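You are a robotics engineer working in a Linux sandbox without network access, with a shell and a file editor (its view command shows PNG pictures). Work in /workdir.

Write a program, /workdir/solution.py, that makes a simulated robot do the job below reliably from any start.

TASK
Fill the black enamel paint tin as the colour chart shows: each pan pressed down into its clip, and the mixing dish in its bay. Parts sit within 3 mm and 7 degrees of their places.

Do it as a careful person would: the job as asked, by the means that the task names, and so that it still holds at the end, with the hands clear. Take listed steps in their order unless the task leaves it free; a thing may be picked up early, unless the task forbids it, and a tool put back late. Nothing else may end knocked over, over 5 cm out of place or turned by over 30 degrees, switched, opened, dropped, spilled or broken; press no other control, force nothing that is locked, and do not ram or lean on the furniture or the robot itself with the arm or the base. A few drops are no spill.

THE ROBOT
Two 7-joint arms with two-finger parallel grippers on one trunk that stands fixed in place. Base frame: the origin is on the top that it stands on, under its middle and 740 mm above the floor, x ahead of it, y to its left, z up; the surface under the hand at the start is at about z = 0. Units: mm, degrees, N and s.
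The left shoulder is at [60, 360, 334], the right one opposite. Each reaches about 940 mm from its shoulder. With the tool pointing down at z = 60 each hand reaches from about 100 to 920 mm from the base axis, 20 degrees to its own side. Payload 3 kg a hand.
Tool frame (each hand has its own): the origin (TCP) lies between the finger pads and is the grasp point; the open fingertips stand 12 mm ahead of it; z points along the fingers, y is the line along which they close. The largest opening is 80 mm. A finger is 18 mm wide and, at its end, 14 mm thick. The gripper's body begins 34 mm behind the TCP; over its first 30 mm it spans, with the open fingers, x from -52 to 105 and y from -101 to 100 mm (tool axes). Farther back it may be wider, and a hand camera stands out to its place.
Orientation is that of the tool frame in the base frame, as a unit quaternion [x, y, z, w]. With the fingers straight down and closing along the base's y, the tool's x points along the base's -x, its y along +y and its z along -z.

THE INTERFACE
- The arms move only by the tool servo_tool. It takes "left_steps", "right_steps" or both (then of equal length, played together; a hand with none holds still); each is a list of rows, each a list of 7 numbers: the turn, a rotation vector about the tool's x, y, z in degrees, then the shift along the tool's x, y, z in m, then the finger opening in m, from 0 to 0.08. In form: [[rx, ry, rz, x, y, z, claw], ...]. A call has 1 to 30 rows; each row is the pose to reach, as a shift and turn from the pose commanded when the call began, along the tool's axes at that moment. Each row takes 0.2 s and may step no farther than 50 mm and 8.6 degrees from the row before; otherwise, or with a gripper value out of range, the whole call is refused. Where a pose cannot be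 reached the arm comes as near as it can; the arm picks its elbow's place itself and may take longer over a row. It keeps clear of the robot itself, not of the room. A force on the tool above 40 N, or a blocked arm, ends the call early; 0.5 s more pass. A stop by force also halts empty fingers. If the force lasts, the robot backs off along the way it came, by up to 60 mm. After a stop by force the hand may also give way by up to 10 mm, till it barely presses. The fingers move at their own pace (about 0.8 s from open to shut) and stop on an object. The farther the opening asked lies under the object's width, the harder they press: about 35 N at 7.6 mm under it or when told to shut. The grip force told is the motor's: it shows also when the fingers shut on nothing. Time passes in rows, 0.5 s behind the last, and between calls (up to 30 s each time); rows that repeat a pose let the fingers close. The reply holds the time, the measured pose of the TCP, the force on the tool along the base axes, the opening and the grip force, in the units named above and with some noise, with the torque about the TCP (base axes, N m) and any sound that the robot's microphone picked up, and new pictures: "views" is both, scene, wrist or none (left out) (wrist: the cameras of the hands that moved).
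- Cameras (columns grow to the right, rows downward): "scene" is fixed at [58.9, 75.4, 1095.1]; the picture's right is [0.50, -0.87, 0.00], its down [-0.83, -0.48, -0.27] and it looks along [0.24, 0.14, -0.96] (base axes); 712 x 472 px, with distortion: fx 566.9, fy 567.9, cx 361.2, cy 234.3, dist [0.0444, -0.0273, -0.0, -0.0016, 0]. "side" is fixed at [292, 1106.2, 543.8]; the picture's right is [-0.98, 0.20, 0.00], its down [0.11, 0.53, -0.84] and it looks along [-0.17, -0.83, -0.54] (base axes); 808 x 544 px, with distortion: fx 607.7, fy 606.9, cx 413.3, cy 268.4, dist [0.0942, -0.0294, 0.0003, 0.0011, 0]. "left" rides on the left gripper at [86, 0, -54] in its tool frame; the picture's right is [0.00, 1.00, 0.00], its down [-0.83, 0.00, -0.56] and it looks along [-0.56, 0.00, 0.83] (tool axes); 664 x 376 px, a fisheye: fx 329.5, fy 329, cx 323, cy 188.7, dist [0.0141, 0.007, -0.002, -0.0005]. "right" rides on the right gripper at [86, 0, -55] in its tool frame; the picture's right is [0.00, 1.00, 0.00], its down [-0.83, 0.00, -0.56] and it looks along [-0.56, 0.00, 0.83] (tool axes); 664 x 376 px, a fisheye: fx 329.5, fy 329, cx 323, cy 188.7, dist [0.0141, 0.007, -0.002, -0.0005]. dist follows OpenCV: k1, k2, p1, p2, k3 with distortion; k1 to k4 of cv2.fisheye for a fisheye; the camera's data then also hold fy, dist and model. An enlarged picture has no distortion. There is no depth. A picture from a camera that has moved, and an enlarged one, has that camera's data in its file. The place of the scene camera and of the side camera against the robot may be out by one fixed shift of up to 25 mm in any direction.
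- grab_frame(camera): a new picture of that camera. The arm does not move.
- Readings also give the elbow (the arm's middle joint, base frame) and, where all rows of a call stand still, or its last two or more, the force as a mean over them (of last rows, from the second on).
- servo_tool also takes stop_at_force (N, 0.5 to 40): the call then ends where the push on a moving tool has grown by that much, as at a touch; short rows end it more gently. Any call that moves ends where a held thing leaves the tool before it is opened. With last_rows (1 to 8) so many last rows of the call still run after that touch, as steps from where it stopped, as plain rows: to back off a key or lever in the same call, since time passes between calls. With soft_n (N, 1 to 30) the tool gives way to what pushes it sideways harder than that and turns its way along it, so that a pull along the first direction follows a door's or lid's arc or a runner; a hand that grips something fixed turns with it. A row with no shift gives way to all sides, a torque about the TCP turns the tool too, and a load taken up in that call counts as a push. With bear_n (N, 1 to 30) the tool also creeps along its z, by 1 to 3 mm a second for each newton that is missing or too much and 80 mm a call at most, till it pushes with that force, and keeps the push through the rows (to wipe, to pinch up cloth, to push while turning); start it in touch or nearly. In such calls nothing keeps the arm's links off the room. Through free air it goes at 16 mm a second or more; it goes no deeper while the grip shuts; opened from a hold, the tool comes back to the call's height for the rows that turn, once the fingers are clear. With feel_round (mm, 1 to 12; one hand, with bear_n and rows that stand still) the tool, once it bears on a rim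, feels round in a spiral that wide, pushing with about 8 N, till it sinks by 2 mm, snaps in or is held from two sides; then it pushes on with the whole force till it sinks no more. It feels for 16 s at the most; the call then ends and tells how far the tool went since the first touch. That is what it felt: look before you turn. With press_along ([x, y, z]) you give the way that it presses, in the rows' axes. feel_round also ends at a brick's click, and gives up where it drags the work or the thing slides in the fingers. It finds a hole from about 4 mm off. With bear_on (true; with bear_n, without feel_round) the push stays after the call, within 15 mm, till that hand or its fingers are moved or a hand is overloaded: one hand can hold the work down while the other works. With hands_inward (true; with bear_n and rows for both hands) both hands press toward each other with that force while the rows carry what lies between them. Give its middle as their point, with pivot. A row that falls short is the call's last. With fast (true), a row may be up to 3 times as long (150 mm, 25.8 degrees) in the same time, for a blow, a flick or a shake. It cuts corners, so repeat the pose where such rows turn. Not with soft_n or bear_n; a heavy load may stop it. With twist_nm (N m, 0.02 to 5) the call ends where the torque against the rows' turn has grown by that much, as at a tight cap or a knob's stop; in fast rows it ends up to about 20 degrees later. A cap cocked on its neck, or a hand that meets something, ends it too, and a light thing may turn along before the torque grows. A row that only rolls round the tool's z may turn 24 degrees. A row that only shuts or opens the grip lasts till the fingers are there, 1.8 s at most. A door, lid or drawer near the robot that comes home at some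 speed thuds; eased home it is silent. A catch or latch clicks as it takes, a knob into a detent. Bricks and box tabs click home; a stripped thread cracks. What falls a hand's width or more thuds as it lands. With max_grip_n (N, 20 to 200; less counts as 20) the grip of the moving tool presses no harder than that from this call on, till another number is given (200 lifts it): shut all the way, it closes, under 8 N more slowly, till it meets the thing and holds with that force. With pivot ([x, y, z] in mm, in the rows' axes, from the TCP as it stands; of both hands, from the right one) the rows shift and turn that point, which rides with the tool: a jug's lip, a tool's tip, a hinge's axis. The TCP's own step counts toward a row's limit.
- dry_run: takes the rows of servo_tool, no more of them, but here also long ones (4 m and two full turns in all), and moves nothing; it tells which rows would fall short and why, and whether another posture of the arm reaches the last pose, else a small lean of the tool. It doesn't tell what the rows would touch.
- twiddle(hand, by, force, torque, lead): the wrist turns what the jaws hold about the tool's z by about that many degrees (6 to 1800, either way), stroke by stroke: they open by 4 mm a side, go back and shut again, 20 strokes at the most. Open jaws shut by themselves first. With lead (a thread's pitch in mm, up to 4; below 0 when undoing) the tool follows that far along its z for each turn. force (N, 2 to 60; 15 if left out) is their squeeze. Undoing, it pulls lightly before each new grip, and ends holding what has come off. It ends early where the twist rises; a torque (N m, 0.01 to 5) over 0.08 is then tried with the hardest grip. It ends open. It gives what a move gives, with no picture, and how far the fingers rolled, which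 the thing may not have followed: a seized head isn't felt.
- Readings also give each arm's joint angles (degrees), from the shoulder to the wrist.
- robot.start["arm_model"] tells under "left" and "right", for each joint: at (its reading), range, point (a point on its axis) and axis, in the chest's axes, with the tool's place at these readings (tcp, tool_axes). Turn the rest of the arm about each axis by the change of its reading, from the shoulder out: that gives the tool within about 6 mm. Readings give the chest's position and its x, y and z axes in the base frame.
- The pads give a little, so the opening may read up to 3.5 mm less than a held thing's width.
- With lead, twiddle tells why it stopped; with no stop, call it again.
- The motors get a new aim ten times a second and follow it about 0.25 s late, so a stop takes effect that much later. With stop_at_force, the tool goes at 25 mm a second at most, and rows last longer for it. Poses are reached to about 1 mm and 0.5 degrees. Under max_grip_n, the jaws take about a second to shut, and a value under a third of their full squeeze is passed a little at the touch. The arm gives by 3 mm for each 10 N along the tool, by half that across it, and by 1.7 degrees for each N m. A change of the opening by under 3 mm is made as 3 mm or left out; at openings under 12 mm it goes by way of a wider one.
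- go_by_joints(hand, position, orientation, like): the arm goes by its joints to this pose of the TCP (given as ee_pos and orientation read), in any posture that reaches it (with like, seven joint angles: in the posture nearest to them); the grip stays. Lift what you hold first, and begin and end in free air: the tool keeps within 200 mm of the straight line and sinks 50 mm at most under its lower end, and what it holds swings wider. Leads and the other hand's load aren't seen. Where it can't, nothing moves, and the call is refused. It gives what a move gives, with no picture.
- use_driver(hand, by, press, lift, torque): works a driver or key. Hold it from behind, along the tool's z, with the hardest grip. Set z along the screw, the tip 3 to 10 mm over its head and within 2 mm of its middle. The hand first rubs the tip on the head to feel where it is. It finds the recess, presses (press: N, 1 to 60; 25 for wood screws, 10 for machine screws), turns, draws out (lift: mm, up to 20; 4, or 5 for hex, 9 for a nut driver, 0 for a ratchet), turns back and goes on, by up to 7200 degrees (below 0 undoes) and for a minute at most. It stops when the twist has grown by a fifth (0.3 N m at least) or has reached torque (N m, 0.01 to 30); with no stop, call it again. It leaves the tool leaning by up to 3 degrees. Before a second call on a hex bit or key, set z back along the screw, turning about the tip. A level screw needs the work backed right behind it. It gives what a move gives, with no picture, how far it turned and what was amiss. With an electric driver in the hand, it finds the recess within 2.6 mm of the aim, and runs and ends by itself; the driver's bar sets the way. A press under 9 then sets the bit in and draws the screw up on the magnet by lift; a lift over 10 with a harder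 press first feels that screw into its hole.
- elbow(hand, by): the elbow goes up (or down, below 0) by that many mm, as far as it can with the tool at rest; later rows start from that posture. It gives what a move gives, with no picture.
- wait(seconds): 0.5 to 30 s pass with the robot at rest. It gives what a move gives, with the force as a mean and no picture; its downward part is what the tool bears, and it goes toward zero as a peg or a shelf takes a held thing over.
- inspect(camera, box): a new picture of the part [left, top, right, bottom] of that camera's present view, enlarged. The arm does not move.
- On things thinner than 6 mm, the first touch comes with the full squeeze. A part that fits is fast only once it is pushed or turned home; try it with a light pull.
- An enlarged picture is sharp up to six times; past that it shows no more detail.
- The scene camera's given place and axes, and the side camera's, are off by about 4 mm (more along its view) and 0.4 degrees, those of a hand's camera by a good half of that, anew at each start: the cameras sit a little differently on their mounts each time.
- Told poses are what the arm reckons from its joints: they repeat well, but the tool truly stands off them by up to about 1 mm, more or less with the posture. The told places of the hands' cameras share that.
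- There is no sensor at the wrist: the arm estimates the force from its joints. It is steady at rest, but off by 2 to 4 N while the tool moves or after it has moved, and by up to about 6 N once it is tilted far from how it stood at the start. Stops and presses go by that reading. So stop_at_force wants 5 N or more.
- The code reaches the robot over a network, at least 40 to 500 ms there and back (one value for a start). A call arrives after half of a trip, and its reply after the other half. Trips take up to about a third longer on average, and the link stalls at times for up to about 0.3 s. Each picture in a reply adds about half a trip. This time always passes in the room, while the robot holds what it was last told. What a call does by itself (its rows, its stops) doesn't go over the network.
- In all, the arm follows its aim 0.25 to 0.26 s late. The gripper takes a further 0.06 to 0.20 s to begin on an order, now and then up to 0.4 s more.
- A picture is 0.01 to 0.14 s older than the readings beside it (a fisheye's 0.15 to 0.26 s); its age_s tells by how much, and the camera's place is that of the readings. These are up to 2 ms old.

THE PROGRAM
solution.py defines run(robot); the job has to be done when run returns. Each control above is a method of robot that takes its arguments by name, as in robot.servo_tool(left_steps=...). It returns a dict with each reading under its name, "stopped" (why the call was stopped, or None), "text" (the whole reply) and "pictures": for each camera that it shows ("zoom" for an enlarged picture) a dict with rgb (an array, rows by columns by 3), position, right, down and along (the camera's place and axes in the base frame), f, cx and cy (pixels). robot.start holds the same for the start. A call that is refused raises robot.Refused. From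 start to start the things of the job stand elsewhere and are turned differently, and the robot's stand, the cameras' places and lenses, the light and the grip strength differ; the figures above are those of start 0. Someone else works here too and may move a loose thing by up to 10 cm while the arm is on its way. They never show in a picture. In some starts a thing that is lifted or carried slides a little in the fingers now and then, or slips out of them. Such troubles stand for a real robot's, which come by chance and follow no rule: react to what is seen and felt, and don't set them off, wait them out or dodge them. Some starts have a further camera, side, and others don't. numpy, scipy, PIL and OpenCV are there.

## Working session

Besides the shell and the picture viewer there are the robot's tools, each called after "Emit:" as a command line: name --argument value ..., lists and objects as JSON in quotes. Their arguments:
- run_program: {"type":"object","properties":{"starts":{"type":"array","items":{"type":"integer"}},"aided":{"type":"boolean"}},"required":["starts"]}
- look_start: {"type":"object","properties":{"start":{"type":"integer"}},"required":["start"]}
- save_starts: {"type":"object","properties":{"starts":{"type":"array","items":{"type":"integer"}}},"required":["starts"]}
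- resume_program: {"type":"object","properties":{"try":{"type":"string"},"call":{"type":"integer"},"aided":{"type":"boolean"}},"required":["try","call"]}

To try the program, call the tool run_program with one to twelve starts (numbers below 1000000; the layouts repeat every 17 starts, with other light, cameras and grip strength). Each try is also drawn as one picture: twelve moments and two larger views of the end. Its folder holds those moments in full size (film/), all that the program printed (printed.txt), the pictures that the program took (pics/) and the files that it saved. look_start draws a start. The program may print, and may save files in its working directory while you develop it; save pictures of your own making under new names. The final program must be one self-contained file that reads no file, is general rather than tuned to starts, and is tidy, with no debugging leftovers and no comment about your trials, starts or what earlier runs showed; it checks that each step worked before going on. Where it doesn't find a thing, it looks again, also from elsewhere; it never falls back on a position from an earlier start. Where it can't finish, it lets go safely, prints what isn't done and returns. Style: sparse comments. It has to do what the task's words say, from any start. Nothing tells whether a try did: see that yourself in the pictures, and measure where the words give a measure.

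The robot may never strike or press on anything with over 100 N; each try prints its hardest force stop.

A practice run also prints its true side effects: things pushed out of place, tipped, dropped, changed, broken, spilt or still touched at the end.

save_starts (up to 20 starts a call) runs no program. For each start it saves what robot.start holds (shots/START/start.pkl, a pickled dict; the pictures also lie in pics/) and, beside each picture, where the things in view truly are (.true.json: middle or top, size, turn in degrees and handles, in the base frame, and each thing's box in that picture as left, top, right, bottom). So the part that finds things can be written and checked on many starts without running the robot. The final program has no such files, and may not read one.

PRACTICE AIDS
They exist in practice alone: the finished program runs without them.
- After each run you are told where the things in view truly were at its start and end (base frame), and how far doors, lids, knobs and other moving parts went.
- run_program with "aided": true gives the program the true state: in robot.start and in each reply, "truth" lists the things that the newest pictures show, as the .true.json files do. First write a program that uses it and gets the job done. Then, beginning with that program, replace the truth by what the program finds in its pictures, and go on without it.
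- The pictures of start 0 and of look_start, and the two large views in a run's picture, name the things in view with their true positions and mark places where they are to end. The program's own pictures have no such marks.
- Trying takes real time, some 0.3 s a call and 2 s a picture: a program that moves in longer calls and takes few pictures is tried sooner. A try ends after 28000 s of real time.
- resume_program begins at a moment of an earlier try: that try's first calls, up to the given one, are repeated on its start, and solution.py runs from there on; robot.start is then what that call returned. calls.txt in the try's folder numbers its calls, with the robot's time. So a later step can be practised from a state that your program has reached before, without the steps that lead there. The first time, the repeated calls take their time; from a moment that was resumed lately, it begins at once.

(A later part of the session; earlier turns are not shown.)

```bash
cd /workdir; cat src/00_head.py src/10_body.py src/20_room.py
```

```text
"""Fills the paint tin as the colour chart shows. Units: mm, degrees, N; all places in the base frame."""
from dataclasses import dataclass, field
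from itertools import product

import cv2
import numpy as np
from scipy import fft, ndimage
from scipy.optimize import linear_sum_assignment
from scipy.spatial.transform import Rotation

UP = np.array([0.0, 0.0, 1.0])


def turn(axis, angle):
    return Rotation.from_euler(axis, angle, degrees=True).as_matrix()


def pointing_down(yaw, lean=0.0, roll=0.0):
    """Tool axes that close along yaw + 90; a positive lean lifts the hand's camera."""
    return turn('z', yaw) @ np.diag([-1.0, 1.0, -1.0]) @ turn('y', lean) @ turn('x', roll)


def yaw_of(R):
    return np.degrees(np.arctan2(R[1, 0], R[0, 0]))


def wrap(angle, period=360.0):
    return (angle + period / 2) % period - period / 2


def norm(v):
    return np.linalg.norm(v, axis=-1)


# ---------------------------------------------------------------- the robot's shape and reach

def beads(a, b, radius, gap=0.8):
    a, b = np.array(a, float), np.array(b, float)
    count = int(np.ceil(norm(b - a) / (gap * radius))) + 1
    return [[*p, radius] for p in np.linspace(a, b, count)]


# Links 1 to 6 as capsules, with the arm stretched straight up from its foot.
LINKS = [
    (1, (0, 0, 170), (0, 0, 250), 58), (1, (0, -20, 270), (0, -72, 333), 57),
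    (2, (0, 20, 333), (0, 72, 333), 57), (2, (0, 45, 385), (0, 0, 445), 56), (2, (0, 0, 490), (0, 0, 490), 57),
    (3, (0, 0, 535), (0, 0, 575), 57), (3, (40, 30, 612), (82, 56, 649), 55),
    (4, (82, -56, 649), (40, -30, 688), 55), (4, (0, 0, 725), (0, 0, 765), 56),
    (5, (0, 0, 800), (0, 25, 835), 54), (5, (0, 65, 875), (0, 92, 985), 36), (5, (0, 40, 1033), (0, 82, 1033), 48),
    (6, (0, 0, 1033), (-45, 0, 1033), 47), (6, (-88, 0, 995), (-88, 0, 1045), 47)]
HAND = np.array(
    beads((0, 0, -165), (0, 0, -135), 45) + beads((0, -62, -128), (0, 62, -128), 33)
    + beads((0, -72, -92), (0, 72, -92), 29) + beads((0, -80, -68), (0, 80, -68), 23)
    + beads((0, -85, -52), (0, 85, -52), 18) + beads((-10, -93, -43), (-10, 93, -43), 9, 2.5)
    + beads((10, -93, -43), (10, 93, -43), 9, 2.5) + [[0, y, -108, 18] for y in (-88, 88)]
    + [[-45, y, z, 8] for y in (-8, 8) for z in (-55, -68, -80)]
    + beads((40, 0, -95), (72, 0, -80), 9) + [[92, 0, -69, 21]])
FINGER = np.array(
    [[x, y, z, 1] for x, z in ((-5.5, 11), (0, 11), (5.5, 11), (-8.3, 8), (8.3, 8), (-8.3, -6), (8.3, -6))
     for y in (1, 7.5, 14)] + [[x, 14, -13, 6] for x in (-4, 4)] + [[0, 17, -27, 11]], float)


def hand_balls(opening):
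    finger = FINGER + [0, opening / 2, 0, 0]
    return np.concatenate([HAND, finger, finger * [1, -1, 1, 1]])


class Solid:
    """A box with rounded upright edges."""

    def __init__(self, centre, size, R=np.eye(3), rounding=0.0, margin=0.0):
        self.centre, self.half, self.R = np.array(centre, float), np.array(size) / 2, R
        self.rounding, self.margin = rounding, margin

    def distance(self, points):
        d = np.abs((points - self.centre) @ self.R) - self.half + [self.rounding, self.rounding, 0]
        flat = norm(np.maximum(d[..., :2], 0)) + np.minimum(d[..., :2].max(-1), 0) - self.rounding
        outside = np.hypot(np.maximum(flat, 0), np.maximum(d[..., 2], 0))
        return outside + np.minimum(np.maximum(flat, d[..., 2]), 0) - self.margin

    def blocks(self, eye, points):
        """Whether the box stands between the eye and each point."""
        start, way = (eye - self.centre) @ self.R, (points - eye) @ self.R + 1e-9
        one, other = (-self.half - start) / way, (self.half - start) / way
        return np.minimum(one, other).max(-1).clip(0) < np.maximum(one, other).min(-1).clip(max=1)


class Arm:
    def __init__(self, name, model, chest):
        self.name = name
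        self.low, self.high = np.array(model['range'], float).T
        self.points = np.array(model['point']) + chest
        self.axes = np.array(model['axis']) / norm(np.array(model['axis']))[:, None]
        self.tcp = np.array(model['tcp']) + chest
        self.tool_axes = Rotation.from_matrix(np.array(model['tool_axes']).T).as_matrix()
        R, t = self.frames(-np.array([model['at']], float))
        self.tcp, self.tool_axes = R[7][0] @ self.tcp + t[7][0], R[7][0] @ self.tool_axes
        self.points = np.array([R[i][0] @ self.points[i] + t[i][0] for i in range(7)])
        self.axes = np.array([R[i][0] @ self.axes[i] for i in range(7)])
        self.foot = self.points[0] * [1, 1, 0]
        self.sense = np.sign(self.axes[0, 2])
        balls = [(link, ball) for link, a, b, radius in LINKS for ball in beads(a, b, radius)]
        self.link = np.array([link for link, _ in balls])
        self.body = np.array([ball for _, ball in balls]) * [1, self.sense, 1, 1] + [*self.foot, 0]

    def frames(self, q):
        R, t = [np.tile(np.eye(3), (len(q), 1, 1))], [np.zeros((len(q), 3))]
        for i in range(7):
            step = Rotation.from_rotvec(np.radians(q[:, i, None]) * self.axes[i]).as_matrix()
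            t.append(t[-1] + np.einsum('nij,nj->ni', R[-1], self.points[i] - step @ self.points[i]))
            R.append(R[-1] @ step)
        return R, t

    def tool(self, q):
        R, t = self.frames(np.atleast_2d(q))
        return R[7] @ self.tcp + t[7], R[7] @ self.tool_axes

    def balls(self, q):
        R, t = self.frames(q)
        return np.stack([R[link] @ ball[:3] + t[link] for link, ball in zip(self.link, self.body)], 1)

    def slack(self, q):
        return np.minimum(q - self.low, self.high - q)

    def solve(self, place, axes, q, rounds=60, ease=1.0):
        """Damped inverse kinematics for a batch of poses, easing the joints off their limits."""
        q = np.clip(np.array(q, float), self.low + 2, self.high - 2)
        for k in range(rounds + 1):
            R, t = self.frames(q)
            tcp = R[7] @ self.tcp + t[7]
            twist = Rotation.from_matrix(axes @ (R[7] @ self.tool_axes).transpose(0, 2, 1)).as_rotvec()
            error = np.concatenate([place - tcp, 250 * twist], 1)
            if k == rounds:
                return q, (norm(error) < 0.5) & (self.slack(q).min(1) > 1.9)
            about = np.stack([R[i] @ self.axes[i] for i in range(7)], 1)
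            through = np.stack([R[i] @ self.points[i] + t[i] for i in range(7)], 1)
            J = np.radians(np.concatenate([np.cross(about, tcp[:, None] - through), 250 * about], 2))
            away = np.exp((self.low - q) / 7) - np.exp((q - self.high) / 7)
            push = 6 * ease * away * (k < rounds - 8)
            weighted = J / (1 + 30 * away ** 2)[..., None]
            system = J.transpose(0, 2, 1) @ weighted + 0.03 * np.eye(6)
            error -= np.einsum('nji,nj->ni', J, push)
            step = (weighted @ np.linalg.solve(system, error[..., None]))[..., 0] + push
            step *= np.minimum(1, 15 / (np.abs(step).max(1, keepdims=True) + 1e-9))
            q = np.clip(q + step, self.low + 2, self.high - 2)

    def postures(self, place, axes):
        """Joint solutions from several elbow swings; gives them with the index of their pose."""
        place, axes = np.array(place, float), np.array(axes)
        wrist = place - 200 * axes[:, :, 2] - self.foot
        bearing = self.sense * np.degrees(np.arctan2(wrist[:, 1], wrist[:, 0]))
        seeds = []
        for swing in (0, 45, -45, 85, -85):
            q = np.tile([swing, 15 + abs(swing) / 5, -swing, 140, swing, 35, 0.0], (len(place), 1))
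            q[:, 0] = wrap(q[:, 0] + bearing)
            tool = self.tool(q)[1]
            left = Rotation.from_matrix(tool.transpose(0, 2, 1) @ axes).as_quat()
            roll = np.degrees(2 * np.arctan2(left[:, 2], left[:, 3])) * np.sign(self.axes[6] @ self.tool_axes[:, 2])
            middle = (self.low[6] + self.high[6]) / 2
            q[:, 6] = middle + wrap(roll - middle)
            seeds.append(q)
        index = np.tile(np.arange(len(place)), len(seeds))
        q, ok = self.solve(place[index], axes[index], np.concatenate(seeds))
        return q[ok], index[ok]

    def strain(self, q):
        near_limit = (40 * np.exp(-self.slack(q) / 5)).sum(1)
        stretched = 30 * np.exp((27 - q[:, 3]) / 8)
        return near_limit + stretched + (np.abs(q[:, 2]) + np.abs(q[:, 4])) / 25


def fixtures(arms):
    """The camera post, the arms' feet, and the bounds of the workplace ahead and to the right."""
    solids = [Solid((0, 0, 28), (94, 94, 56), rounding=47), Solid((0, 0, 70), (72, 72, 36), rounding=30),
              Solid((-12, 0, 96), (160, 52, 22)), Solid((-85, 0, 540), (50, 50, 900), turn('y', -11), 25),
              Solid((1185, 0, 500), (1000, 4000, 3000)), Solid((0, -1100, 500), (4000, 1000, 3000))]
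    for arm in arms:
        solids += [Solid(arm.foot + [0, 0, 20], (144, 144, 40), rounding=72),
                   Solid(arm.foot + [0, 0, 70], (130, 130, 140), rounding=65),
                   Solid(arm.foot + [-65, 0, 50], (170, 150, 100), rounding=40),
                   Solid(arm.foot + [-55, 0, 7], (200, 190, 14), rounding=25)]
    return solids


# ---------------------------------------------------------------- obstacles and ways round them

class Room:
    """What the arms must keep clear of."""

    def __init__(self, arms):
        self.arms = arms
        self.solids = {'fixtures': fixtures(arms.values())}
        self.joints = {}
        self.clutter = None

    def clearance(self, arm, q, opening, load=None, ignore=(), other=None):
        """The least distance to anything for each posture, up to 30 mm."""
        place, axes = arm.tool(q)
        hand = hand_balls(opening) if load is None else np.concatenate([hand_balls(opening), load])
        body = arm.balls(q)
        centres = np.concatenate([body, place[:, None] + hand[:, :3] @ axes.transpose(0, 2, 1)], 1)
        radius = np.concatenate([arm.body[:, 3], hand[:, 3]])
        link = np.concatenate([arm.link, np.full(len(hand), 7)])
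        outer = link > 2
        points, size = centres[:, outer].reshape(-1, 3), np.tile(radius[outer] + 2 * (radius[outer] > 5), len(q))
        gap = np.minimum(points[:, 2] - size - 0.5, 30)
        low = np.flatnonzero(points[:, 2] - size < 60)
        for key, solids in self.solids.items():
            for solid in () if key in ignore else solids:
                reach = np.abs(solid.R) @ solid.half + solid.margin + 30
                near = low if solid.centre[2] + reach[2] < 60 else np.arange(len(points))
                near = near[(np.abs(points[near] - solid.centre) < reach + size[near, None]).all(1)]
                gap[near] = np.minimum(gap[near], solid.distance(points[near]) - size[near])
        if self.clutter is not None:
            gap = np.minimum(gap, self.clutter.distance(points) - size)
        gap = gap.reshape(len(q), -1).min(1)

        def between(a, b, b_radius):
            mine = centres[:, a]
            square = (mine ** 2).sum(2)[..., None] + (b ** 2).sum(2)[:, None] - 2 * mine @ b.transpose(0, 2, 1)
            return (np.sqrt(np.maximum(square, 0)) - radius[a, None] - b_radius).min((1, 2))

        big = radius > 5
        gap = np.minimum(gap, between(big & (link >= 5), body[:, arm.link <= 2], arm.body[arm.link <= 2, 3]))
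        forearm = (arm.link > 2) & (arm.body[:, 2] < 950)
        gap = np.minimum(gap, between(big & (link == 7), body[:, forearm], arm.body[forearm, 3]))
        mate = self.mate(arm)
        at = np.array([self.joints[mate.name] if other is None else other], float)
        place, axes = mate.tool(at)
        theirs = np.concatenate([mate.balls(at)[0], place + HAND[:, :3] @ axes[0].T, place])
        return np.minimum(gap, between(big, theirs[None], np.r_[mate.body[:, 3], HAND[:, 3], 55] + 16))

    def shadowed(self, arm, q, lines):
        """Whether the robot or the chart stands in a line of sight, for each posture."""
        mate = self.mate(arm)
        gap = np.min([solid.distance(lines) for key in ('fixtures', 'chart') for solid in self.solids.get(key, ())], 0)
        for who, balls in ((arm, arm.balls(q)), (mate, mate.balls(np.array([self.joints[mate.name]])))):
            gap = np.minimum(gap, (norm(lines[:, :, None] - balls[:, None]) - who.body[:, 3]).min(2))
        return gap.min(1) < 6

    def mate(self, arm):
        return self.arms['left' if arm.name == 'right' else 'right']

    def route(self, arm, start, goal, opening, load=None, ignore=()):
        """Postures to pass from start to goal: level and low if that is clear, else higher, else searched for."""
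        def gaps(q):
            return self.clearance(arm, q, opening, load, ignore)

        ends = np.array([start, goal])
        end_gaps, end_places = gaps(ends), arm.tool(ends)[0]

        def clear(path):
            q = np.concatenate([np.linspace(a, b, int(np.abs(b - a).max() / 1.5) + 2) for a, b in zip(path, path[1:])])
            away = norm(arm.tool(q)[0][:, None] - end_places)
            return (gaps(q) > np.minimum(9, (np.minimum(end_gaps, 9) - 1.5 + away / 12).min(1))).all()

        share = np.linspace(0, 1, int(np.abs(goal - start).max() / 50) + 2)
        even = start + share[:, None] * (goal - start)
        place, axes = arm.tool(even)
        place[:, 2] = np.interp(share, [0, 1], end_places[:, 2])
        for lift in (0, 30, 70, 130, 220):
            q, ok = arm.solve(place + lift * UP, axes, even, 25, 0.3)
            inner = list(np.where(ok[:, None], q, even)[slice(1, -1) if lift == 0 else slice(None)])
            if clear([start, *inner, goal]):
                path = [start, *inner, goal]
                return path[1:] if load is not None and lift == 0 else shorten(path, clear)[1:]
        path = search(arm, start, goal, clear)
        return path and shorten(path, clear)[1:]


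def shorten(path, clear):
    short, i = [path[0]], 0
    while i < len(path) - 1:
        i = next((j for j in range(len(path) - 1, i + 1, -1) if clear([path[i], path[j]])), i + 1)
        short.append(path[i])
    return short


def search(arm, start, goal, clear):
    """Grows a tree of postures from each end until they meet."""
    rng = np.random.default_rng(1)
    weight = np.array([1, 1, 0.7, 0.8, 0.4, 0.4, 0.25])
    trees = [[[start]], [[goal]]]

    def grow(tree, aim, reach):
        branch = min(tree, key=lambda b: norm((b[-1] - aim) * weight))
        share = min(1, reach / (norm((aim - branch[-1]) * weight) + 1e-6))
        step = branch[-1] + share * (aim - branch[-1])
        if not clear([branch[-1], step]):
            return None
        tree.append(branch + [step])
        return tree[-1]

    for k in range(700):
        mine, theirs = trees[k % 2], trees[1 - k % 2]
        aim = start + rng.random() * (goal - start) + rng.normal(size=7) * rng.uniform(8, 45)
        branch = grow(mine, np.clip(aim, arm.low + 4, arm.high - 4), rng.uniform(5, 30))
        while branch and (joined := grow(theirs, branch[-1], 25)):
            if np.allclose(joined[-1], branch[-1]):
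                path = branch + joined[-2::-1]
                return path[::-1] if k % 2 else path
    return None
```

```bash
cd /workdir; cat src/30_camera.py src/35_shape.py src/40_things.py
```

```text
# ---------------------------------------------------------------- pictures

class View:
    """A picture with its camera."""

    def __init__(self, picture, shift=0.0, twist=np.eye(3)):
        self.rgb = np.asarray(picture['rgb'])
        self.origin = np.array(picture['position'], float) + shift
        self.axes = twist @ np.array([picture['right'], picture['down'], picture['along']], float).T
        self.focal = np.array([picture['f'], picture.get('fy', picture['f'])])
        self.middle = np.array([picture['cx'], picture['cy']])
        self.fisheye = picture['dist'] if picture.get('model') == 'fisheye' else None
        self.size = np.array(self.rgb.shape[1::-1])
        self.hidden = np.zeros(self.rgb.shape[:2], np.uint8)
        self.level = max(np.percentile(self.rgb[::4, ::4], 85), 60.0)

    def pixels(self, points):
        local = (np.asarray(points) - self.origin) @ self.axes
        if self.fisheye is None:
            return local[..., :2] / np.maximum(local[..., 2:], 1e-3) * self.focal + self.middle
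        off = norm(local[..., :2]) + 1e-9
        angle = np.minimum(np.arctan2(off, local[..., 2]), 1.4)
        angle = angle * np.polyval([*self.fisheye[::-1], 1], angle ** 2)
        return local[..., :2] * (angle / off)[..., None] * self.focal + self.middle

    def hide(self, balls):
        """Masks what the balls cover."""
        ring = np.linspace(0, 2 * np.pi, 14)[:, None]
        for ball in balls:
            sight = ball[:3] - self.origin
            if sight @ self.axes[:, 2] > ball[3]:
                across = np.linalg.svd(sight[None])[2][1:] * ball[3]
                outline = self.pixels(ball[:3] + np.cos(ring) * across[0] + np.sin(ring) * across[1])
                cv2.fillPoly(self.hidden, [np.clip(outline, -9999, 9999).astype(np.int32)], 1)

    def sees(self, points):
        at = np.round(self.pixels(points)).clip(-1, self.size).astype(int)
        inside = ((at >= 2) & (at < self.size - 2)).all(-1)
        at = at * inside[..., None]
        return inside & (self.hidden[at[..., 1], at[..., 0]] == 0)

    def sample(self, points, image=None):
        at = self.pixels(points).astype(np.float32)
        image = self.rgb if image is None else image
        return cv2.remap(image, at[..., 0], at[..., 1], cv2.INTER_LINEAR, borderMode=cv2.BORDER_REPLICATE)

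    def slide(self, point, height):
        """Where the line of sight to a point meets a level."""
        return self.origin + (point - self.origin) * (height - self.origin[2]) / (point[2] - self.origin[2])


def sheet(centre, size, pitch, R=np.eye(3)):
    """A grid of points in the x-y plane of a frame."""
    u, v = (np.arange(-side / 2, side / 2 + 1e-6, pitch) for side in size)
    return centre + u[None, :, None] * R[:, 0] + v[:, None, None] * R[:, 1]


# ---------------------------------------------------------------- finding shapes by their edges

@dataclass
class Pose:
    centre: np.ndarray
    R: np.ndarray

    def __call__(self, points):
        return self.centre + np.asarray(points, float) @ self.R.T

    def local(self, points):
        return (points - self.centre) @ self.R


def outline(centre, size, sign=0, facing=0, sides='xy', trim=0.0):
    """Edges of a level rectangle. Sign 1 is brighter inside; facing 1 shows only from outside, -1 from inside."""
    edges = []
    for axis, side in product(map('xy'.index, sides), (-1, 1)):
        across, along = side * np.eye(3)[axis], np.eye(3)[1 - axis]
        edges.append((centre + across * size[axis] / 2, along * (size[1 - axis] - 2 * trim), across, sign, facing))
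    return edges


class Shape:
    def __init__(self, edges, piece=15.0):
        pieces = [(middle + span * ((k + 0.5) / count - 0.5), span / count, *rest) for middle, span, *rest in edges
                  for count in [int(np.ceil(norm(span) / piece))] for k in range(count)]
        self.middle, self.span, self.across, self.sign, self.facing = map(np.array, zip(*pieces))

    def search(self, view, centre, size, pitch, yaws, least, tolerance=1.0):
        """Level poses where the picture's edges run like the shape's, with their scores."""
        ground = sheet(centre, (size, size), pitch)
        sharp = max(pitch * view.focal[0] / norm(view.origin - centre) / 2.5, 0.3)
        image = view.sample(ground, cv2.GaussianBlur(view.rgb.astype(np.float32), (0, 0), sharp))
        slope = (cv2.Scharr(image, -1, 1, 0) + 1j * cv2.Scharr(image, -1, 0, 1)) / (32 * view.level)
        tensor = (slope ** 2).mean(2) * view.sees(ground)
        tensor = ndimage.gaussian_filter(tensor / (np.abs(tensor) + 0.025 ** 2), tolerance / pitch)
        side = fft.next_fast_len(len(ground) + int(norm(self.middle[:, :2]).max() / pitch) + 2)
        spectrum = fft.fft2(tensor.astype(np.complex64), (side, side))
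        top = self.facing == 0
        points = (self.middle[top] + np.linspace(-0.45, 0.45, 10)[:, None, None] * self.span[top]) @ [1, 1j, 0]
        weight = np.tile((self.across[top] @ [1, 1j, 0]) ** 2 * norm(self.span[top]), (10, 1))
        best, angle = np.zeros(tensor.shape), np.zeros(tensor.shape)
        for yaw in yaws:
            spin = np.exp(1j * np.radians(yaw))
            at = points * spin / pitch
            kernel = np.zeros((side, side), np.complex64)
            np.add.at(kernel, (np.round(at.imag).astype(int), np.round(at.real).astype(int)), weight * spin ** 2)
            score = fft.ifft2(spectrum * fft.fft2(kernel).conj()).real[:len(best), :len(best)] / np.abs(weight).sum()
            angle[score > best] = yaw
            best = np.maximum(best, score)
        peaks = np.argwhere((best > least) & (best == ndimage.maximum_filter(best, int(12 / pitch) + 1)))
        found = [(best[i, j], Pose(ground[i, j] * [1, 1, 0], turn('z', angle[i, j]))) for i, j in peaks]
        return sorted(found, key=lambda peak: -peak[0])

    def responses(self, view, pose, offsets, covers):
        """How strong each visible piece's edge is at offsets across it."""
        middle, span, across = pose(self.middle), self.span @ pose.R.T, self.across @ pose.R.T
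        sight = middle - view.origin
        normal = np.cross(span, sight)
        gain = (normal * across).sum(1)
        seen = view.sees(middle + span / 2) & view.sees(middle - span / 2) & (np.abs(gain) > 0.2 * norm(normal))
        seen &= self.facing * (sight * across).sum(1) <= -0.1 * norm(sight) * np.abs(self.facing)
        for solid, share in product(covers, (-0.4, 0.4)):
            seen &= ~solid.blocks(view.origin, middle + share * span)
        if not seen.any():
            return None
        grid = (middle[seen, None, None] + np.linspace(-0.47, 0.47, 16)[:, None, None] * span[seen, None, None]
                + offsets[:, None] * across[seen, None, None])
        profile = view.sample(grid.reshape(-1, len(offsets), 3)).reshape(*grid.shape).mean(1)
        step = offsets[1] - offsets[0]
        blur = max(0.8 * np.median(norm(sight[seen])) / view.focal[0], 0.12, 0.6 * step)
        slope = ndimage.gaussian_filter1d(profile, blur / step, 1, order=1) * blur / step / view.level
        sign = self.sign[seen, None]
        strength = np.sqrt((slope ** 2).mean(2)) * (sign * slope.mean(2) <= 0)
        return strength / (strength + 0.04), middle[seen], normal[seen] / gain[seen, None], seen

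    def fit(self, views, pose, shifts, turns, covers=(), finest=0.2):
        """Moves the pose within the given shifts (vectors) and turns (rotation vectors) to where the edges are."""
        twists = np.array([[*shift, 0, 0, 0] for shift in shifts] + [[0, 0, 0, *np.radians(t)] for t in turns], float)
        steps = np.array(list(product(np.linspace(-1, 1, 9 if len(twists) < 5 else 5), repeat=len(twists))))
        while True:
            spread = norm(twists[:, :3]).max()
            offsets = np.linspace(-1, 1, 97) * (2.5 * spread + 1)
            found = [r for view in views if (r := self.responses(view, pose, offsets, covers))]
            if not found:
                return pose, np.zeros(0)
            strength, middle, normal, _ = map(np.concatenate, zip(*found))
            strength = ndimage.maximum_filter1d(strength, 1 + 2 * int(spread / 6 / (offsets[1] - offsets[0])), 1)
            moved = steps @ twists @ np.c_[normal, np.cross(middle - pose.centre, normal)].T
            at = np.clip((moved - offsets[0]) / (offsets[1] - offsets[0]), 0, len(offsets) - 1.001)
            rows, index = np.arange(len(middle)), at.astype(int)
            met = strength[rows, index] * (index + 1 - at) + strength[rows, index + 1] * (at - index)
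            best = np.argmax(met.mean(1) - 0.003 * (steps ** 2).sum(1) * min(spread, 1))
            twist = steps[best] @ twists
            pose = Pose(pose.centre + twist[:3], Rotation.from_rotvec(twist[3:]).as_matrix() @ pose.R)
            if spread <= finest:
                return pose, met[best]
            twists = twists * 0.4

    def settle(self, views, pose, shift, yaw, height=0.0, covers=(), finest=0.2):
        shifts = [pose.R[:, 0] * shift, np.cross(UP, pose.R[:, 0]) * shift] + [UP * height] * (height > 0)
        return self.fit(views, pose, shifts, [UP * yaw], covers, finest)


# ---------------------------------------------------------------- the things of the job

PAN_SIZE, DISH_SIZE = np.array([19.0, 30.0, 12.0]), np.array([40.0, 100.0, 14.0])
PLATE, TRAY = 8.0, 6.0

# The tin's x runs toward the dish, its y toward the hinge. Places 0 to 7 are the hinge row, 16 is the bay.
PITCH, ROW, BAY = 22.4, 25.05, 16
PLACES = np.array([[-29.57 + PITCH * (k - 3.5), v, PLATE] for v in (ROW, -ROW) for k in range(8)] + [[98.1, 0, 6.3]])
DIVIDERS = np.array([[-29.57 + PITCH * (k - 4), v, 12.1] for v in (ROW, -ROW) for k in range(9)])
GUIDES = [([98.1 + u, v, 11.9], (2.75, 14)) for u in (-22.3, 22.3) for v in (-40, 40)]
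RAILS = [([98.1, v, 11.9], (48, 2.75)) for v in (-52.1, 52.1)]
TIN = Shape(outline([0, 0, 20.8], (260, 120.7), 1, trim=9) + outline([-29.57, 0, PLATE], (187.3, 98.9), trim=2)
            + [edge for place in DIVIDERS for edge in outline(place, (1.3, 21), sides='x')]
            + [edge for place in PLACES[:BAY] for edge in outline(place + 6 * UP, (9, 34.2), sides='y')]
            + [edge for place, size in GUIDES for edge in outline(place, size, 1, sides='x')]
            + [edge for place, size in RAILS for edge in outline(place, size, 1, sides='y')], 22)

PAN_OUTLINE = Shape(outline([0, 0, 12], (18.1, 29.1), trim=1.5), 30)
PAN = Shape(outline([0, 0, 12], (19, 30), 1, trim=1) + outline([0, 0, 12], (17.2, 28.2), -1, trim=1), 10)
DISH = Shape(outline([0, 0, 14], (39.8, 99.8), 1, trim=3)
             + [edge for v in (-32, 0, 32) for edge in outline([0, v, 14], (32.4, 29.3), trim=6)], 20)

# The chart is a leaning A3 card; its x runs along its foot, its y up its face.
CHART_LEAN = turn('z', -90) @ turn('x', 59.5)
SWATCHES = np.array([[-175.3 + 41 * k, v, 0] for v in (195.5, 97) for k in range(8)])
CHART = Shape([edge for place in SWATCHES for edge in outline(place, (35.5, 69.5), -1, trim=3)]
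              + outline([0, 148.5, 0], (420, 297), 1, trim=10), 70)
CHART_ROW = Shape([edge for a in SWATCHES[:8, 0] for edge in outline([0, -a, 0], (16, 35.5), sides='y')])


def patch(view, pose, centre, size, pitch=1.0):
    """The colours seen on a rectangle of a thing."""
    points = sheet(pose(centre), size, pitch, pose.R)
    return view.sample(points)[view.sees(points)].astype(float)


def find_chart(view):
    """The chart's pose and the colours of its sixteen places relative to its paper."""
    best, row = (0, None), CHART_LEAN @ [0, SWATCHES[0, 1], 0]
    middle = view.origin * [0, 1, 0] + [600, 0, row[2] + 5]
    for _, pose in CHART_ROW.search(view, middle, 900, 2.5, range(-45, 46, 2), 0.25, 2.5)[:8]:
        pose = Pose(pose(5 * UP - row * [1, 0, 0]), pose.R @ CHART_LEAN)
        for shift in (20, 6):
            pose, met = CHART.settle([view], pose, shift, shift / 6, finest=1)
        best = max(best, (met.sum() / len(CHART.sign), pose), key=lambda found: found[0])
    score, pose = best
    if score < 0.4 or not view.sees(pose(SWATCHES)).all():
        return None
    paper = [np.percentile(patch(view, pose, [a, 153, 0], (41, 20), 2), 80, axis=0) for a in SWATCHES[:, 0]]
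    paint = [np.median(patch(view, pose, place, (18, 40), 2), 0) for place in SWATCHES]
    return pose, np.array(paint) / paper, score


def find_tin(views, covers=()):
    """The tin's pose and how well it fits, from whole pictures."""
    best = (0, None)
    for view in views:
        below = view.origin * [1, 1, 0] + 14 * UP
        for _, pose in TIN.search(view, below, 620, 2.5, range(0, 360, 3), 0.2, 2.0)[:2]:
            for spin in (0, 180):
                fitted, met = TIN.settle([view], Pose(pose.centre, pose.R @ turn('z', spin)), 8, 3, 3, covers, 1)
                best = max(best, (met.sum() / len(TIN.sign), fitted), key=lambda found: found[0])
    return best


@dataclass
class Sighting:
    pose: Pose
    colour: np.ndarray = None
    on_tray: bool = False


def read_pan(view, pose):
    """A sighting with the paint's colour relative to the white rim, if a pan lies there paint up."""
    inside = patch(view, pose, 12 * UP, (13, 24))
    sides = PAN_OUTLINE.middle[:, None] + np.linspace(-0.5, 0.5, 16)[:, None] * PAN_OUTLINE.span[:, None]
    rings = [pose(sides + PAN_OUTLINE.across[:, None] * offset) for offset in (-2.5, -0.3, 0, 0.3, 2.5, 9)]
    if len(inside) < 250 or view.sees(rings[2]).mean() < 0.9:
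        return None
    rings = np.array([np.median(view.sample(ring), 1) for ring in rings], float)
    white = np.sort(rings[1:4].max(0), 0)[1:].mean(0) + 1
    rings, inside = rings / white, inside / white
    paint, rim, ground = np.median(inside, 0), rings[1:4].max(0).min(1), np.median(rings[5].mean(1))
    even = inside.std(0).mean() < 0.06 and np.abs(rings[0] - paint).mean(1).max() < 0.08
    coloured = (rim - rings[0].min(1)).min() > 0.2
    pale = (rim - rings[4].min(1)).min() > 0.15 and ground < 0.8 and paint.min() > 0.6
    return Sighting(pose, paint, ground < 0.4) if even and (coloured or pale) else None


def find_pans(view, centre, size):
    found = []
    for _, pose in PAN_OUTLINE.search(view, centre * [1, 1, 0] + 15 * UP, size, 0.9, range(0, 180, 6), 0.42)[:40]:
        pose, _ = PAN.settle([view], Pose(pose.centre + 3 * UP, pose.R), 2.5, 6, finest=0.4)
        if seen := read_pan(view, pose):
            pose.centre = view.slide(pose(12 * UP), 12 + TRAY * seen.on_tray) - 12 * UP
            found.append(seen)
    return found


def find_dish(view, centre, size):
    """The best fit of the dish and its score."""
    best = (0, None)
    for _, pose in DISH.search(view, centre * [1, 1, 0] + 18 * UP, size, 1.5, range(0, 180, 3), 0.35, 1.5)[:4]:
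        pose, met = DISH.settle([view], Pose(pose.centre + 4 * UP, pose.R), 3, 3, 5, finest=0.4)
        body = np.concatenate([patch(view, pose, [u, 0, 14], (1, 90)) for u in (-18, 18)])
        if len(met) == len(DISH.sign) and np.median(body) > 0.7 * view.level:
            best = max(best, (np.sort(met)[:-6].mean(), pose), key=lambda found: found[0])
    return best


def colour_gaps(paints, swatches):
    """How unlike each paint is to each swatch of the chart; brightness counts less than hue."""
    gap = np.array(paints)[:, None] - (0.075 + 0.75 * swatches)
    return norm(gap - 0.55 * gap.mean(2, keepdims=True))


def pads(opening):
    """The borders of the black finger pads in the tool's frame."""
    edges = [((9, 9.12, 2.5), (0, 0, 11), (0, 1, 0)), ((0, 7.32, -5.3), (14, 0, 0), (0, 1, 0)),
             ((6.5, 4.5, 12.57), (0, 6, 0), (0, 0, 1)), ((-9, 4.5, -4.12), (0, 6, 0), (0, 0, -1))]
    return Shape([(np.add(middle, [0, opening / 2, 0]) * side, np.array(span), across * side, -1, 0)
                  for middle, span, across in edges for side in np.array([[1, 1, 1], [1, -1, 1]])], 6)
```

```bash
cd /workdir; cat src/45_clutter.py src/60_hand.py dev/survey_main.py dev/hooks.py dev/build.sh dev/kv.py dev/ov.py dev/feas.py dev/fake.py
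```

```text
class Clutter:
    """A height map of all else on the bench: what pictures have not shown to be free, and the trays' rims."""
    CELL, RIM = 2.0, 10.5
    LEVELS = np.arange(36, 300, 8.0)

    def __init__(self):
        self.fine = sheet(np.array([300, 200, 0.0]), (800, 1640), self.CELL)
        self.coarse = self.fine[::2, ::2]
        self.rims = np.zeros(self.fine.shape[:2], bool)
        self.rim_view = np.zeros(self.rims.shape)
        self.voxels = self.coarse + self.LEVELS[:, None, None, None] * UP
        self.voxels = self.voxels[self.voxels[..., 2] < np.where(self.voxels[..., 0] > 500, 290, 160)]
        self.plain, self.edged = np.zeros((2, len(self.voxels)), int)
        self.update()

    def carve(self, view):
        """Things show by their edges, so a place seen against something plain is free."""
        image = cv2.GaussianBlur(view.rgb.astype(np.float32), (0, 0), 1.3)
        slope = np.sqrt((cv2.Scharr(image, -1, 1, 0) ** 2 + cv2.Scharr(image, -1, 0, 1) ** 2).mean(2)) / 32
        edge = cv2.dilate((slope > 0.016 * view.level).astype(np.uint8), disc(3))
        sight = self.voxels - view.origin
        index = np.flatnonzero(norm(sight[:, :2]) < -1.2 * sight[:, 2])
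        index = index[view.sees(self.voxels[index])]
        column, row = np.round(view.pixels(self.voxels[index])).astype(int).T
        self.edged[index] += edge[row, column]
        self.plain[index] += 1 - edge[row, column]
        self.keep(self.plain < 3)

    def keep(self, which):
        self.voxels, self.plain, self.edged = self.voxels[which], self.plain[which], self.edged[which]

    def explain(self, solid, margin):
        """Frees the air over a known thing."""
        self.keep(solid.distance(self.voxels * [1, 1, 0] + solid.centre[2] * UP) > margin)

    def add_rims(self, view):
        """Rims are narrow strips of wood colour."""
        ground = self.fine + (self.RIM - 1) * UP
        sight = view.origin - ground
        quality = view.sees(ground) * (sight[..., 2] / norm(sight)) ** 2 / norm(sight)
        colour = view.sample(ground, cv2.GaussianBlur(view.rgb, (0, 0), 1)).astype(np.float32) + 12
        warmth = np.log(colour[..., 0] / colour[..., 2])
        strip = cv2.morphologyEx(warmth, cv2.MORPH_TOPHAT, disc(3)) > 0.2
        strip &= warmth > np.log(np.median((view.rgb[..., 0] + 12.0) / (view.rgb[..., 2] + 12.0))) + 0.2
        pieces, count = ndimage.label(strip & (quality > 0), np.ones((3, 3)))
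        better = quality > 0.9 * self.rim_view
        self.rims[better] = ((np.bincount(pieces.ravel()) > 22)[pieces] & strip & (quality > 0))[better]
        self.rim_view = np.maximum(self.rim_view, quality)

    def update(self):
        taken = self.voxels[(self.plain == 0) | (self.edged >= 3 * self.plain)]
        self.tops = np.zeros(self.rims.shape)
        np.maximum.at(self.tops, self.cells(taken), taken[:, 2] + 4)
        self.tops = cv2.dilate(self.tops, disc(1))
        self.heights = np.array([self.RIM, 48, 64, 80, 96, 112, 136, 164, 200, 240, 296])
        layers = [self.rims] + [self.tops > below for below in self.heights[:-1]]
        self.gaps = np.stack([cv2.distanceTransform(1 - np.uint8(layer), cv2.DIST_L2, 5) for layer in layers], -1)
        self.gaps = np.minimum(self.gaps, 500) * self.CELL - self.CELL / 2

    def cells(self, points):
        at = np.round((points[..., :2] - self.fine[0, 0, :2]) / self.CELL).astype(int)
        return at[..., 1].clip(0, self.rims.shape[0] - 1), at[..., 0].clip(0, self.rims.shape[1] - 1)

    def distance(self, points):
        flat, above = self.gaps[self.cells(points)], points[..., 2:] - self.heights
        return (np.hypot(flat.clip(0), above.clip(0)) + np.maximum(flat, above).clip(max=0)).min(-1)


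def disc(radius):
    return cv2.getStructuringElement(cv2.MORPH_ELLIPSE, (2 * radius + 1,) * 2)


# ---------------------------------------------------------------- driving a hand

LENS = np.array([86.0, 0.0, -54.0])
PARK = np.array([0, -35, 0, 105, 0, 110, -45.0])


class Trouble(Exception):
    """A step did not work; the job looks again and goes on."""


class Hand:
    def __init__(self, robot, room, name):
        self.robot, self.room, self.name, self.arm = robot, room, name, room.arms[name]
        self.note(robot.start)
        self.aim = (self.place, self.axes)
        self.asked = min(self.width, 80.0)
        self.load = None
        self.camera = robot.start['pictures'].get(name) or robot.grab_frame(camera=name)['pictures'][name]
        view = View(self.camera)
        self.mount = (self.axes.T @ (view.origin - self.place), self.axes.T @ view.axes)
        self.lens_shift, self.lens_twist = np.zeros(3), np.eye(3)

    def note(self, reply):
        self.place = np.array(reply[self.name + '_ee_pos'], float)
        self.axes = Rotation.from_quat(reply[self.name + '_orientation']).as_matrix()
        self.width = reply[self.name + '_gripper_width']
        self.force = np.array(reply[self.name + '_ft_force'], float)
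        self.joints = self.room.joints[self.name] = np.array(reply[self.name + '_joint angles'], float)
        return reply['stopped']

    def rows(self, place, axes, step):
        shift = self.aim[1].T @ (place - self.aim[0])
        twist = Rotation.from_matrix(self.aim[1].T @ axes).as_rotvec(degrees=True)
        count = int(max(1, np.ceil(norm(shift) / step), np.ceil(norm(twist) / 6)))
        return [np.r_[twist * k / count, shift * k / count / 1000, self.asked / 1000].tolist()
                for k in range(1, count + 1)]

    def reaches(self, place, axes):
        reply = self.robot.dry_run(**{self.name + '_steps': self.rows(place, axes, 15)[-30:]})
        return 'fall short' not in reply['text']

    def glide(self, place, axes=None, step=12.0, hold=0, **options):
        """A straight move; gives the reason where it was stopped."""
        axes = self.aim[1] if axes is None else axes
        step = max(step, norm(place - self.aim[0]) / (29 - hold))
        rows = self.rows(place, axes, step)
        stopped = self.note(self.robot.servo_tool(**{self.name + '_steps': rows + rows[-1:] * hold}, **options))
        way = place - self.aim[0]
        if stopped:
            place = self.aim[0] + way * ((self.place - self.aim[0]) @ way) / max(way @ way, 1e-6)
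        self.aim = (place, axes) if norm(place - self.place) < 6 else (self.place, self.axes)
        return stopped

    def grip(self, opening):
        self.asked = opening
        return self.glide(self.aim[0], hold=2)

    def travel(self, goal, ignore=()):
        """Goes to a posture by a clear way; tells whether it got there."""
        path = self.room.route(self.arm, self.joints, np.array(goal, float), self.width, self.load, ignore)
        for stop in path or ():
            hops = int(np.abs((stop - self.joints) * [1, 1, 1, 1, 0.7, 0.7, 0.3]).max() / 55) + 1
            for q in np.linspace(self.joints, stop, hops + 1)[1:]:
                (place,), (axes,) = self.arm.tool(q)
                try:
                    reply = self.robot.go_by_joints(hand=self.name, position=place.tolist(), like=q.tolist(),
                                                    orientation=Rotation.from_matrix(axes).as_quat().tolist())
                except self.robot.Refused as refusal:
                    log('refused', self.name, q.round(), refusal)
                    return False
                stopped = self.note(reply)
                self.aim = (self.place, self.axes) if stopped else (place, axes)
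                log('hop', self.name, place.round(), q.round(), (self.joints - q).round(), reply['time'], stopped)
                if stopped:
                    raise Trouble(f'the {self.name} arm was stopped: {stopped}')
        return path is not None

    def park(self, posture=PARK):
        return np.abs(self.joints - posture).max() < 8 or self.travel(posture)

    def picture(self, points=None):
        """A picture of the hand's camera, enlarged to the given points if there are any."""
        if points is None:
            picture = self.robot.grab_frame(camera=self.name)['pictures'][self.name]
        else:
            whole = View(self.camera)
            whole.origin = self.place + self.axes @ self.mount[0]
            whole.axes = self.axes @ self.mount[1]
            at = whole.pixels(points).reshape(-1, 2)
            low = np.clip(at.min(0), 0, whole.size - 40)
            box = np.r_[low, np.clip(at.max(0), low + 40, whole.size)]
            picture = self.robot.inspect(camera=self.name, box=[int(side) for side in box])['pictures']['zoom']
        view = View(picture, self.axes @ self.lens_shift, self.axes @ self.lens_twist @ self.axes.T)
        finger = np.array([[x, y + self.width / 2, z, 6] for x in (-5, 0, 5) for z in range(8, -36, -4)
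                           for y in np.array([3.5, 8, 12]) + np.clip(-0.7 * (z + 5), 0, 12)], float)
        for ball in (finger, finger * [1, -1, 1, 1]):
            view.hide(np.c_[self.place + ball[:, :3] @ self.axes.T, ball[:, 3]])
        keep(self, view, picture)
        return view

    def viewpoints(self, spot, distance, slants=(0, 12, 24, 36), yaws=range(0, 360, 30)):
        """Postures that show a spot, best first."""
        options = list(product(yaws, slants))
        axes = np.array([pointing_down(yaw, 24 - slant) for yaw, slant in options])
        sight = np.array([turn('z', yaw) @ turn('y', -slant) @ -UP for yaw, slant in options])
        q, index = self.arm.postures(spot - distance * sight - axes @ LENS, axes)
        if not len(q):
            return []
        line = spot - sight[index, None] * np.linspace(25, distance - 30, 20)[:, None]
        blocked = self.room.shadowed(self.arm, q, line)
        cost = (self.arm.strain(q) + np.array(options)[index, 1] / 3 + np.abs(q - self.joints).max(1) / 30)
        clear = (self.room.clearance(self.arm, q, self.width, self.load) > 10) & ~blocked
        return [(cost[k], q[k]) for k in np.argsort(cost) if clear[k]]



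def run(robot):
    chest = np.array(robot.start['chest position'])
    arms = {name: Arm(name, robot.start['arm_model'][name], chest) for name in ('left', 'right')}
    room = Room(arms)
    hands = {name: Hand(robot, room, name) for name in arms}
    for hand in hands.values():
        hand.asked = 80.0
        hand.glide(np.array([min(hand.place[0], 440), hand.place[1], 370]), step=40)
    room.solids['unseen'] = [Solid((500, 0, 80), (1200, 3000, 160)), Solid((750, 0, 145), (500, 3000, 290))]
    plan = {'right': [(490, 60), (490, -170), (400, -400), (290, -170), (90, -170), (100, 40), (80, 190), (290, 60)],
            'left': [(80, 530), (80, 740), (290, 740), (490, 740), (490, 520), (290, 520), (290, 290), (490, 290)]}
    for name, spots in plan.items():
        hand = hands[name]
        log('park', hands[room.mate(hand.arm).name].park())
        for spot in spots:
            spot = np.array([*spot, 10.])
            options = sorted([(c + (d - 380) / 30, d, q.tolist()) for d in (380, 440, 500) for c, q in hand.viewpoints(spot, d)])
            for cost, d, q in options[:4]:
                if hand.travel(q):
                    log('spot', spot, round(cost, 1), d, np.round(q))
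                    hand.picture()
                    hand.picture(sheet(spot, (320, 320), 160, turn('z', yaw_of(hand.axes))))
                    break
            else:
                log('no view', spot)
    for cost, q in hand.viewpoints(np.array([560, 280, 120.]), 430, (40, 50), (-15, 0, 15))[:4]:
        if hand.travel(q):
            hand.picture()
            break
import pickle, time
_count = [0]
def log(*a):
    with open('log.txt', 'a') as f: print(*a, file=f)
def keep(hand, view, picture, tag=[None]):
    _count[0] += 1
    pic = dict(picture); ok, pic['rgb'] = cv2.imencode('.png', np.ascontiguousarray(pic['rgb'][..., ::-1]))
    pickle.dump(dict(pic=pic, hand=hand.name, place=hand.place, axes=hand.axes, width=hand.width, joints=dict(hand.room.joints),
                     origin=view.origin, vaxes=view.axes, hidden=np.packbits(view.hidden)), open(f'k{_count[0]:03d}.pkl', 'wb'))
    log('picture', _count[0], hand.name, 'zoom' if view.fisheye is None else 'whole')
#!/bin/bash
# dev build: build.sh [extra main file]
cd /workdir; cat src/*.py dev/hooks.py "$@" > solution.py; python3 -m py_compile solution.py && echo built
import sys; sys.path.insert(0,'/workdir/dev')
from ov import *
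from mont import mont
import glob
def kload(S,f):
    d=pickle.load(open(f,'rb')); p=d['pic']; p['rgb']=cv2.imdecode(p['rgb'],1)[...,::-1].copy()
    v=S.View(p); v.hidden=np.unpackbits(d['hidden'])[:v.hidden.size].reshape(v.hidden.shape); v.d=d; v.f=f
    v.origin,v.axes=d['origin'],d['vaxes']
    return v
def kall(S,run): return [kload(S,f) for f in sorted(glob.glob(f'/workdir/runs/{run}/k*.pkl'))]
def show(v):
    im=v.rgb.copy(); c,_=cv2.findContours(v.hidden,cv2.RETR_LIST,cv2.CHAIN_APPROX_NONE); cv2.drawContours(im,c,-1,(255,0,255),1)
    cv2.putText(im,v.f.split('/')[-1][:-4]+v.d['hand'][0],(4,24),0,.8,(255,255,0),2)
    return im[...,::-1]
if __name__=='__main__':
    S=loadsrc('30'); run=sys.argv[1]; cols=int(sys.argv[2]); w=int(sys.argv[3])
    ks=eval(sys.argv[4])
    mont([show(kload(S,f'/workdir/runs/{run}/k{k:03d}.pkl')) for k in ks],'/workdir/v/t.png',cols,w)
import copy
def tool(v):
    v=copy.copy(v); A=v.d['axes']; v.origin=A.T@(v.d['origin']-v.d['place']); v.axes=A.T@v.d['vaxes']; v.hidden=v.hidden*0; return v
def calib(S,vs,verbose=False):
    for h in ('left','right'):
        ws=[tool(v) for v in vs if v.d['hand']==h and v.fisheye is not None]; sh=S.pads(ws[0].d['width']); I=S.Pose(np.zeros(3),np.eye(3))
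        def f(ws):
            p,_=sh.fit(ws,I,6*np.eye(3),[],finest=1); return sh.fit(ws,p,2*np.eye(3),[],finest=.1)
        p,m=f(ws[:8])
        if verbose: print(h,(-p.centre).round(2),m.mean().round(2),np.std([f([w])[0].centre for w in ws],0).round(2))
        for v in vs:
            if v.d['hand']==h: v.origin=v.d['origin']-v.d['axes']@p.centre
import sys; sys.path.insert(0,'/workdir/dev')
from cam import *
def loadsrc(upto='99'):
    import glob
    ns={'__name__':'sol'}
    import types; m=types.ModuleType('sol'); sys.modules['sol']=m
    src=''.join(open(f).read() for f in sorted(glob.glob('/workdir/src/*.py')) if f.split('/')[-1][:2]<=upto)
    open('/tmp/sol_all.py','w').write(src)
    exec(compile(src,'/tmp/sol_all.py','exec'),m.__dict__); return m
def start(s): return pickle.load(open(f'/workdir/shots/{s}/start.pkl','rb'))
def truth(s):
    th={}
    for c in ['scene','right','left','side']:
        for t in json.load(open(f'/workdir/shots/{s}/pics/000_{c}.true.json'))['things']: th[t['name'].split()[0] if 'pan' in t['name'] else 'tin']=t
    return th
import sys; sys.path.insert(0,'/workdir/dev')
from ov import *
import time
S=loadsrc('20')
PAD=np.array([[x,0,z] for x in np.arange(-9,9.1,.5) for z in np.arange(-7,12.1,.5) if abs(x)+z<=18.2])
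def grip(c,top,yaw,lean,depth):
    R=S.pointing_down(yaw,lean); P=PAD@R.T; lo=P[:,2].min(); m=P[P[:,2]<lo+depth].mean(0)
    return np.array([c[0]-m[0],c[1]-m[1],top-depth-lo]),R
PARK={'left':[-80,-15,0,100,0,95,-45],'right':[-80,-15,0,100,0,95,-45]}
ORDER='lemon orange scarlet rose violet cobalt sky teal lime forest ochre sienna maroon grey black white'.split()
def options(room,arm,c,top,yaws,leans,depth,opening,ignore,other=None):
    keys=[(y,l) for y in yaws for l in leans]
    poses=[grip(c,top,y,l,depth) for y,l in keys]; P=np.array([p for p,_ in poses]); R=np.array([r for _,r in poses])
    q,i=arm.postures(P,R)
    if not len(q): return []
    g=room.clearance(arm,q,opening,None,ignore,other); ok=g>0; q,i,g=q[ok],i[ok],g[ok]
    if not len(q): return []
    q2,ok=arm.solve(P[i]+12*S.UP-30*R[i][:,:,2],R[i],q,25,.3)
    g2=room.clearance(arm,q2,opening,None,ignore,other); ok&=(g2>0)&(np.abs(q2-q).max(1)<40)
    return [(keys[k],round(min(a,b)),qq.round()) for k,a,b,qq in zip(i[ok],g[ok],g2[ok],q[ok])]
if __name__=='__main__':
  for s in map(int,sys.argv[1:]):
    st=start(s); th=truth(s); t0=time.time()
    arms={h:S.Arm(h,st['arm_model'][h],np.array(st['chest position'])) for h in ('left','right')}
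    room=S.Room(arms); room.joints=PARK
    tin=th['tin']; Rt=S.turn('z',tin['yaw']); ct=np.array(tin['centre'])
    room.solids['tin']=[S.Solid(ct+Rt@[0,63,0],(264,250,21),Rt,8,1)]
    for n,t in th.items():
        if n!='tin': room.solids[n]=[S.Solid(t['centre'],(19,30,12),S.turn('z',t['yaw']),0,1)]
    line=[]
    for k,n in enumerate(ORDER):
        c=ct+Rt@[-106.6+22.15*(k%8),25.3 if k<8 else -25.3,0]
        pl={h:{o[0][1] for o in options(room,a,c,20,[tin['yaw'],tin['yaw']+180],[0,-10,10,-20,20,30,40],6,35,('tin',))} for h,a in arms.items()}
        if not (0 in pl['left'] or 0 in pl['right']): line.append(f"SLOT{k}{ {h[0]:sorted(v) for h,v in pl.items()} }")
        if n not in th: continue
        t=th[n]; top=t['centre'][2]+6
        pk={h:{o[0][1] for o in options(room,a,t['centre'],top,[t['yaw'],t['yaw']+180],[0,-10,10,-20,20,30,40],6,38,(n,))} for h,a in arms.items()}
        if any(pk[h]&pl[h] for h in arms): continue
        if any(pk.values()): line.append(f'{n}:stage'); continue
        pk={h:{o[0] for o in options(room,a,t['centre'],top,[t['yaw']+90*j for j in range(4)],[0,-10,10,-20,20,30,40,50,55],6,34,(n,),[-160,-15,0,100,0,95,-45])} for h,a in arms.items()}
        line.append(f"{n}{t['centre'][:2]}:"+('wide'+str({h[0]:sorted({l for _,l in v}) for h,v in pk.items()}) if any(pk.values()) else 'NONE'))
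    print(s,round(time.time()-t0),'; '.join(line),flush=True)
# kinematic stand-in for the robot, to try planning offline
import sys; sys.path.insert(0,'/workdir/dev')
from ov import *
from scipy.spatial.transform import Rotation
class Fake:
    class Refused(Exception): pass
    def __init__(s,S,n):
        s.start=start(n); s.S=S; s.r=dict(s.start); s.r['stopped']=None
        s.arms={h:S.Arm(h,s.start['arm_model'][h],np.array(s.start['chest position'])) for h in ('left','right')}
    def set(s,h,q):
        p,R=s.arms[h].tool(np.array(q,float)); s.r[h+'_ee_pos']=p[0]; s.r[h+'_orientation']=Rotation.from_matrix(R[0]).as_quat(); s.r[h+'_joint angles']=list(q); return s.r
    def go_by_joints(s,hand,position,orientation,like): return s.set(hand,like)
    def servo_tool(s,**k):
        for h in s.arms:
            if h+'_steps' in k:
                row=np.array(k[h+'_steps'][-1]); R=Rotation.from_quat(s.r[h+'_orientation']).as_matrix()
                q,ok=s.arms[h].solve((s.r[h+'_ee_pos']+R@row[3:6]*1000)[None],(R@Rotation.from_rotvec(row[:3],degrees=True).as_matrix())[None],[s.r[h+'_joint angles']],40,.3); s.set(h,q[0])
        return s.r
    def grab_frame(s,camera): return s.r
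    def inspect(s,camera,box): return {'pictures':{'zoom':s.r['pictures'][camera]}}
if __name__=='__main__':
    import types,time; m=types.ModuleType('sol'); sys.modules['sol']=m; exec(open('/workdir/solution.py').read(),m.__dict__)
    m.keep=lambda *a:None; m.log=lambda *a: print(*a) if a[0]!='hop' else None
    t=time.time(); m.run(Fake(m,int(sys.argv[1]))); print(time.time()-t)
```

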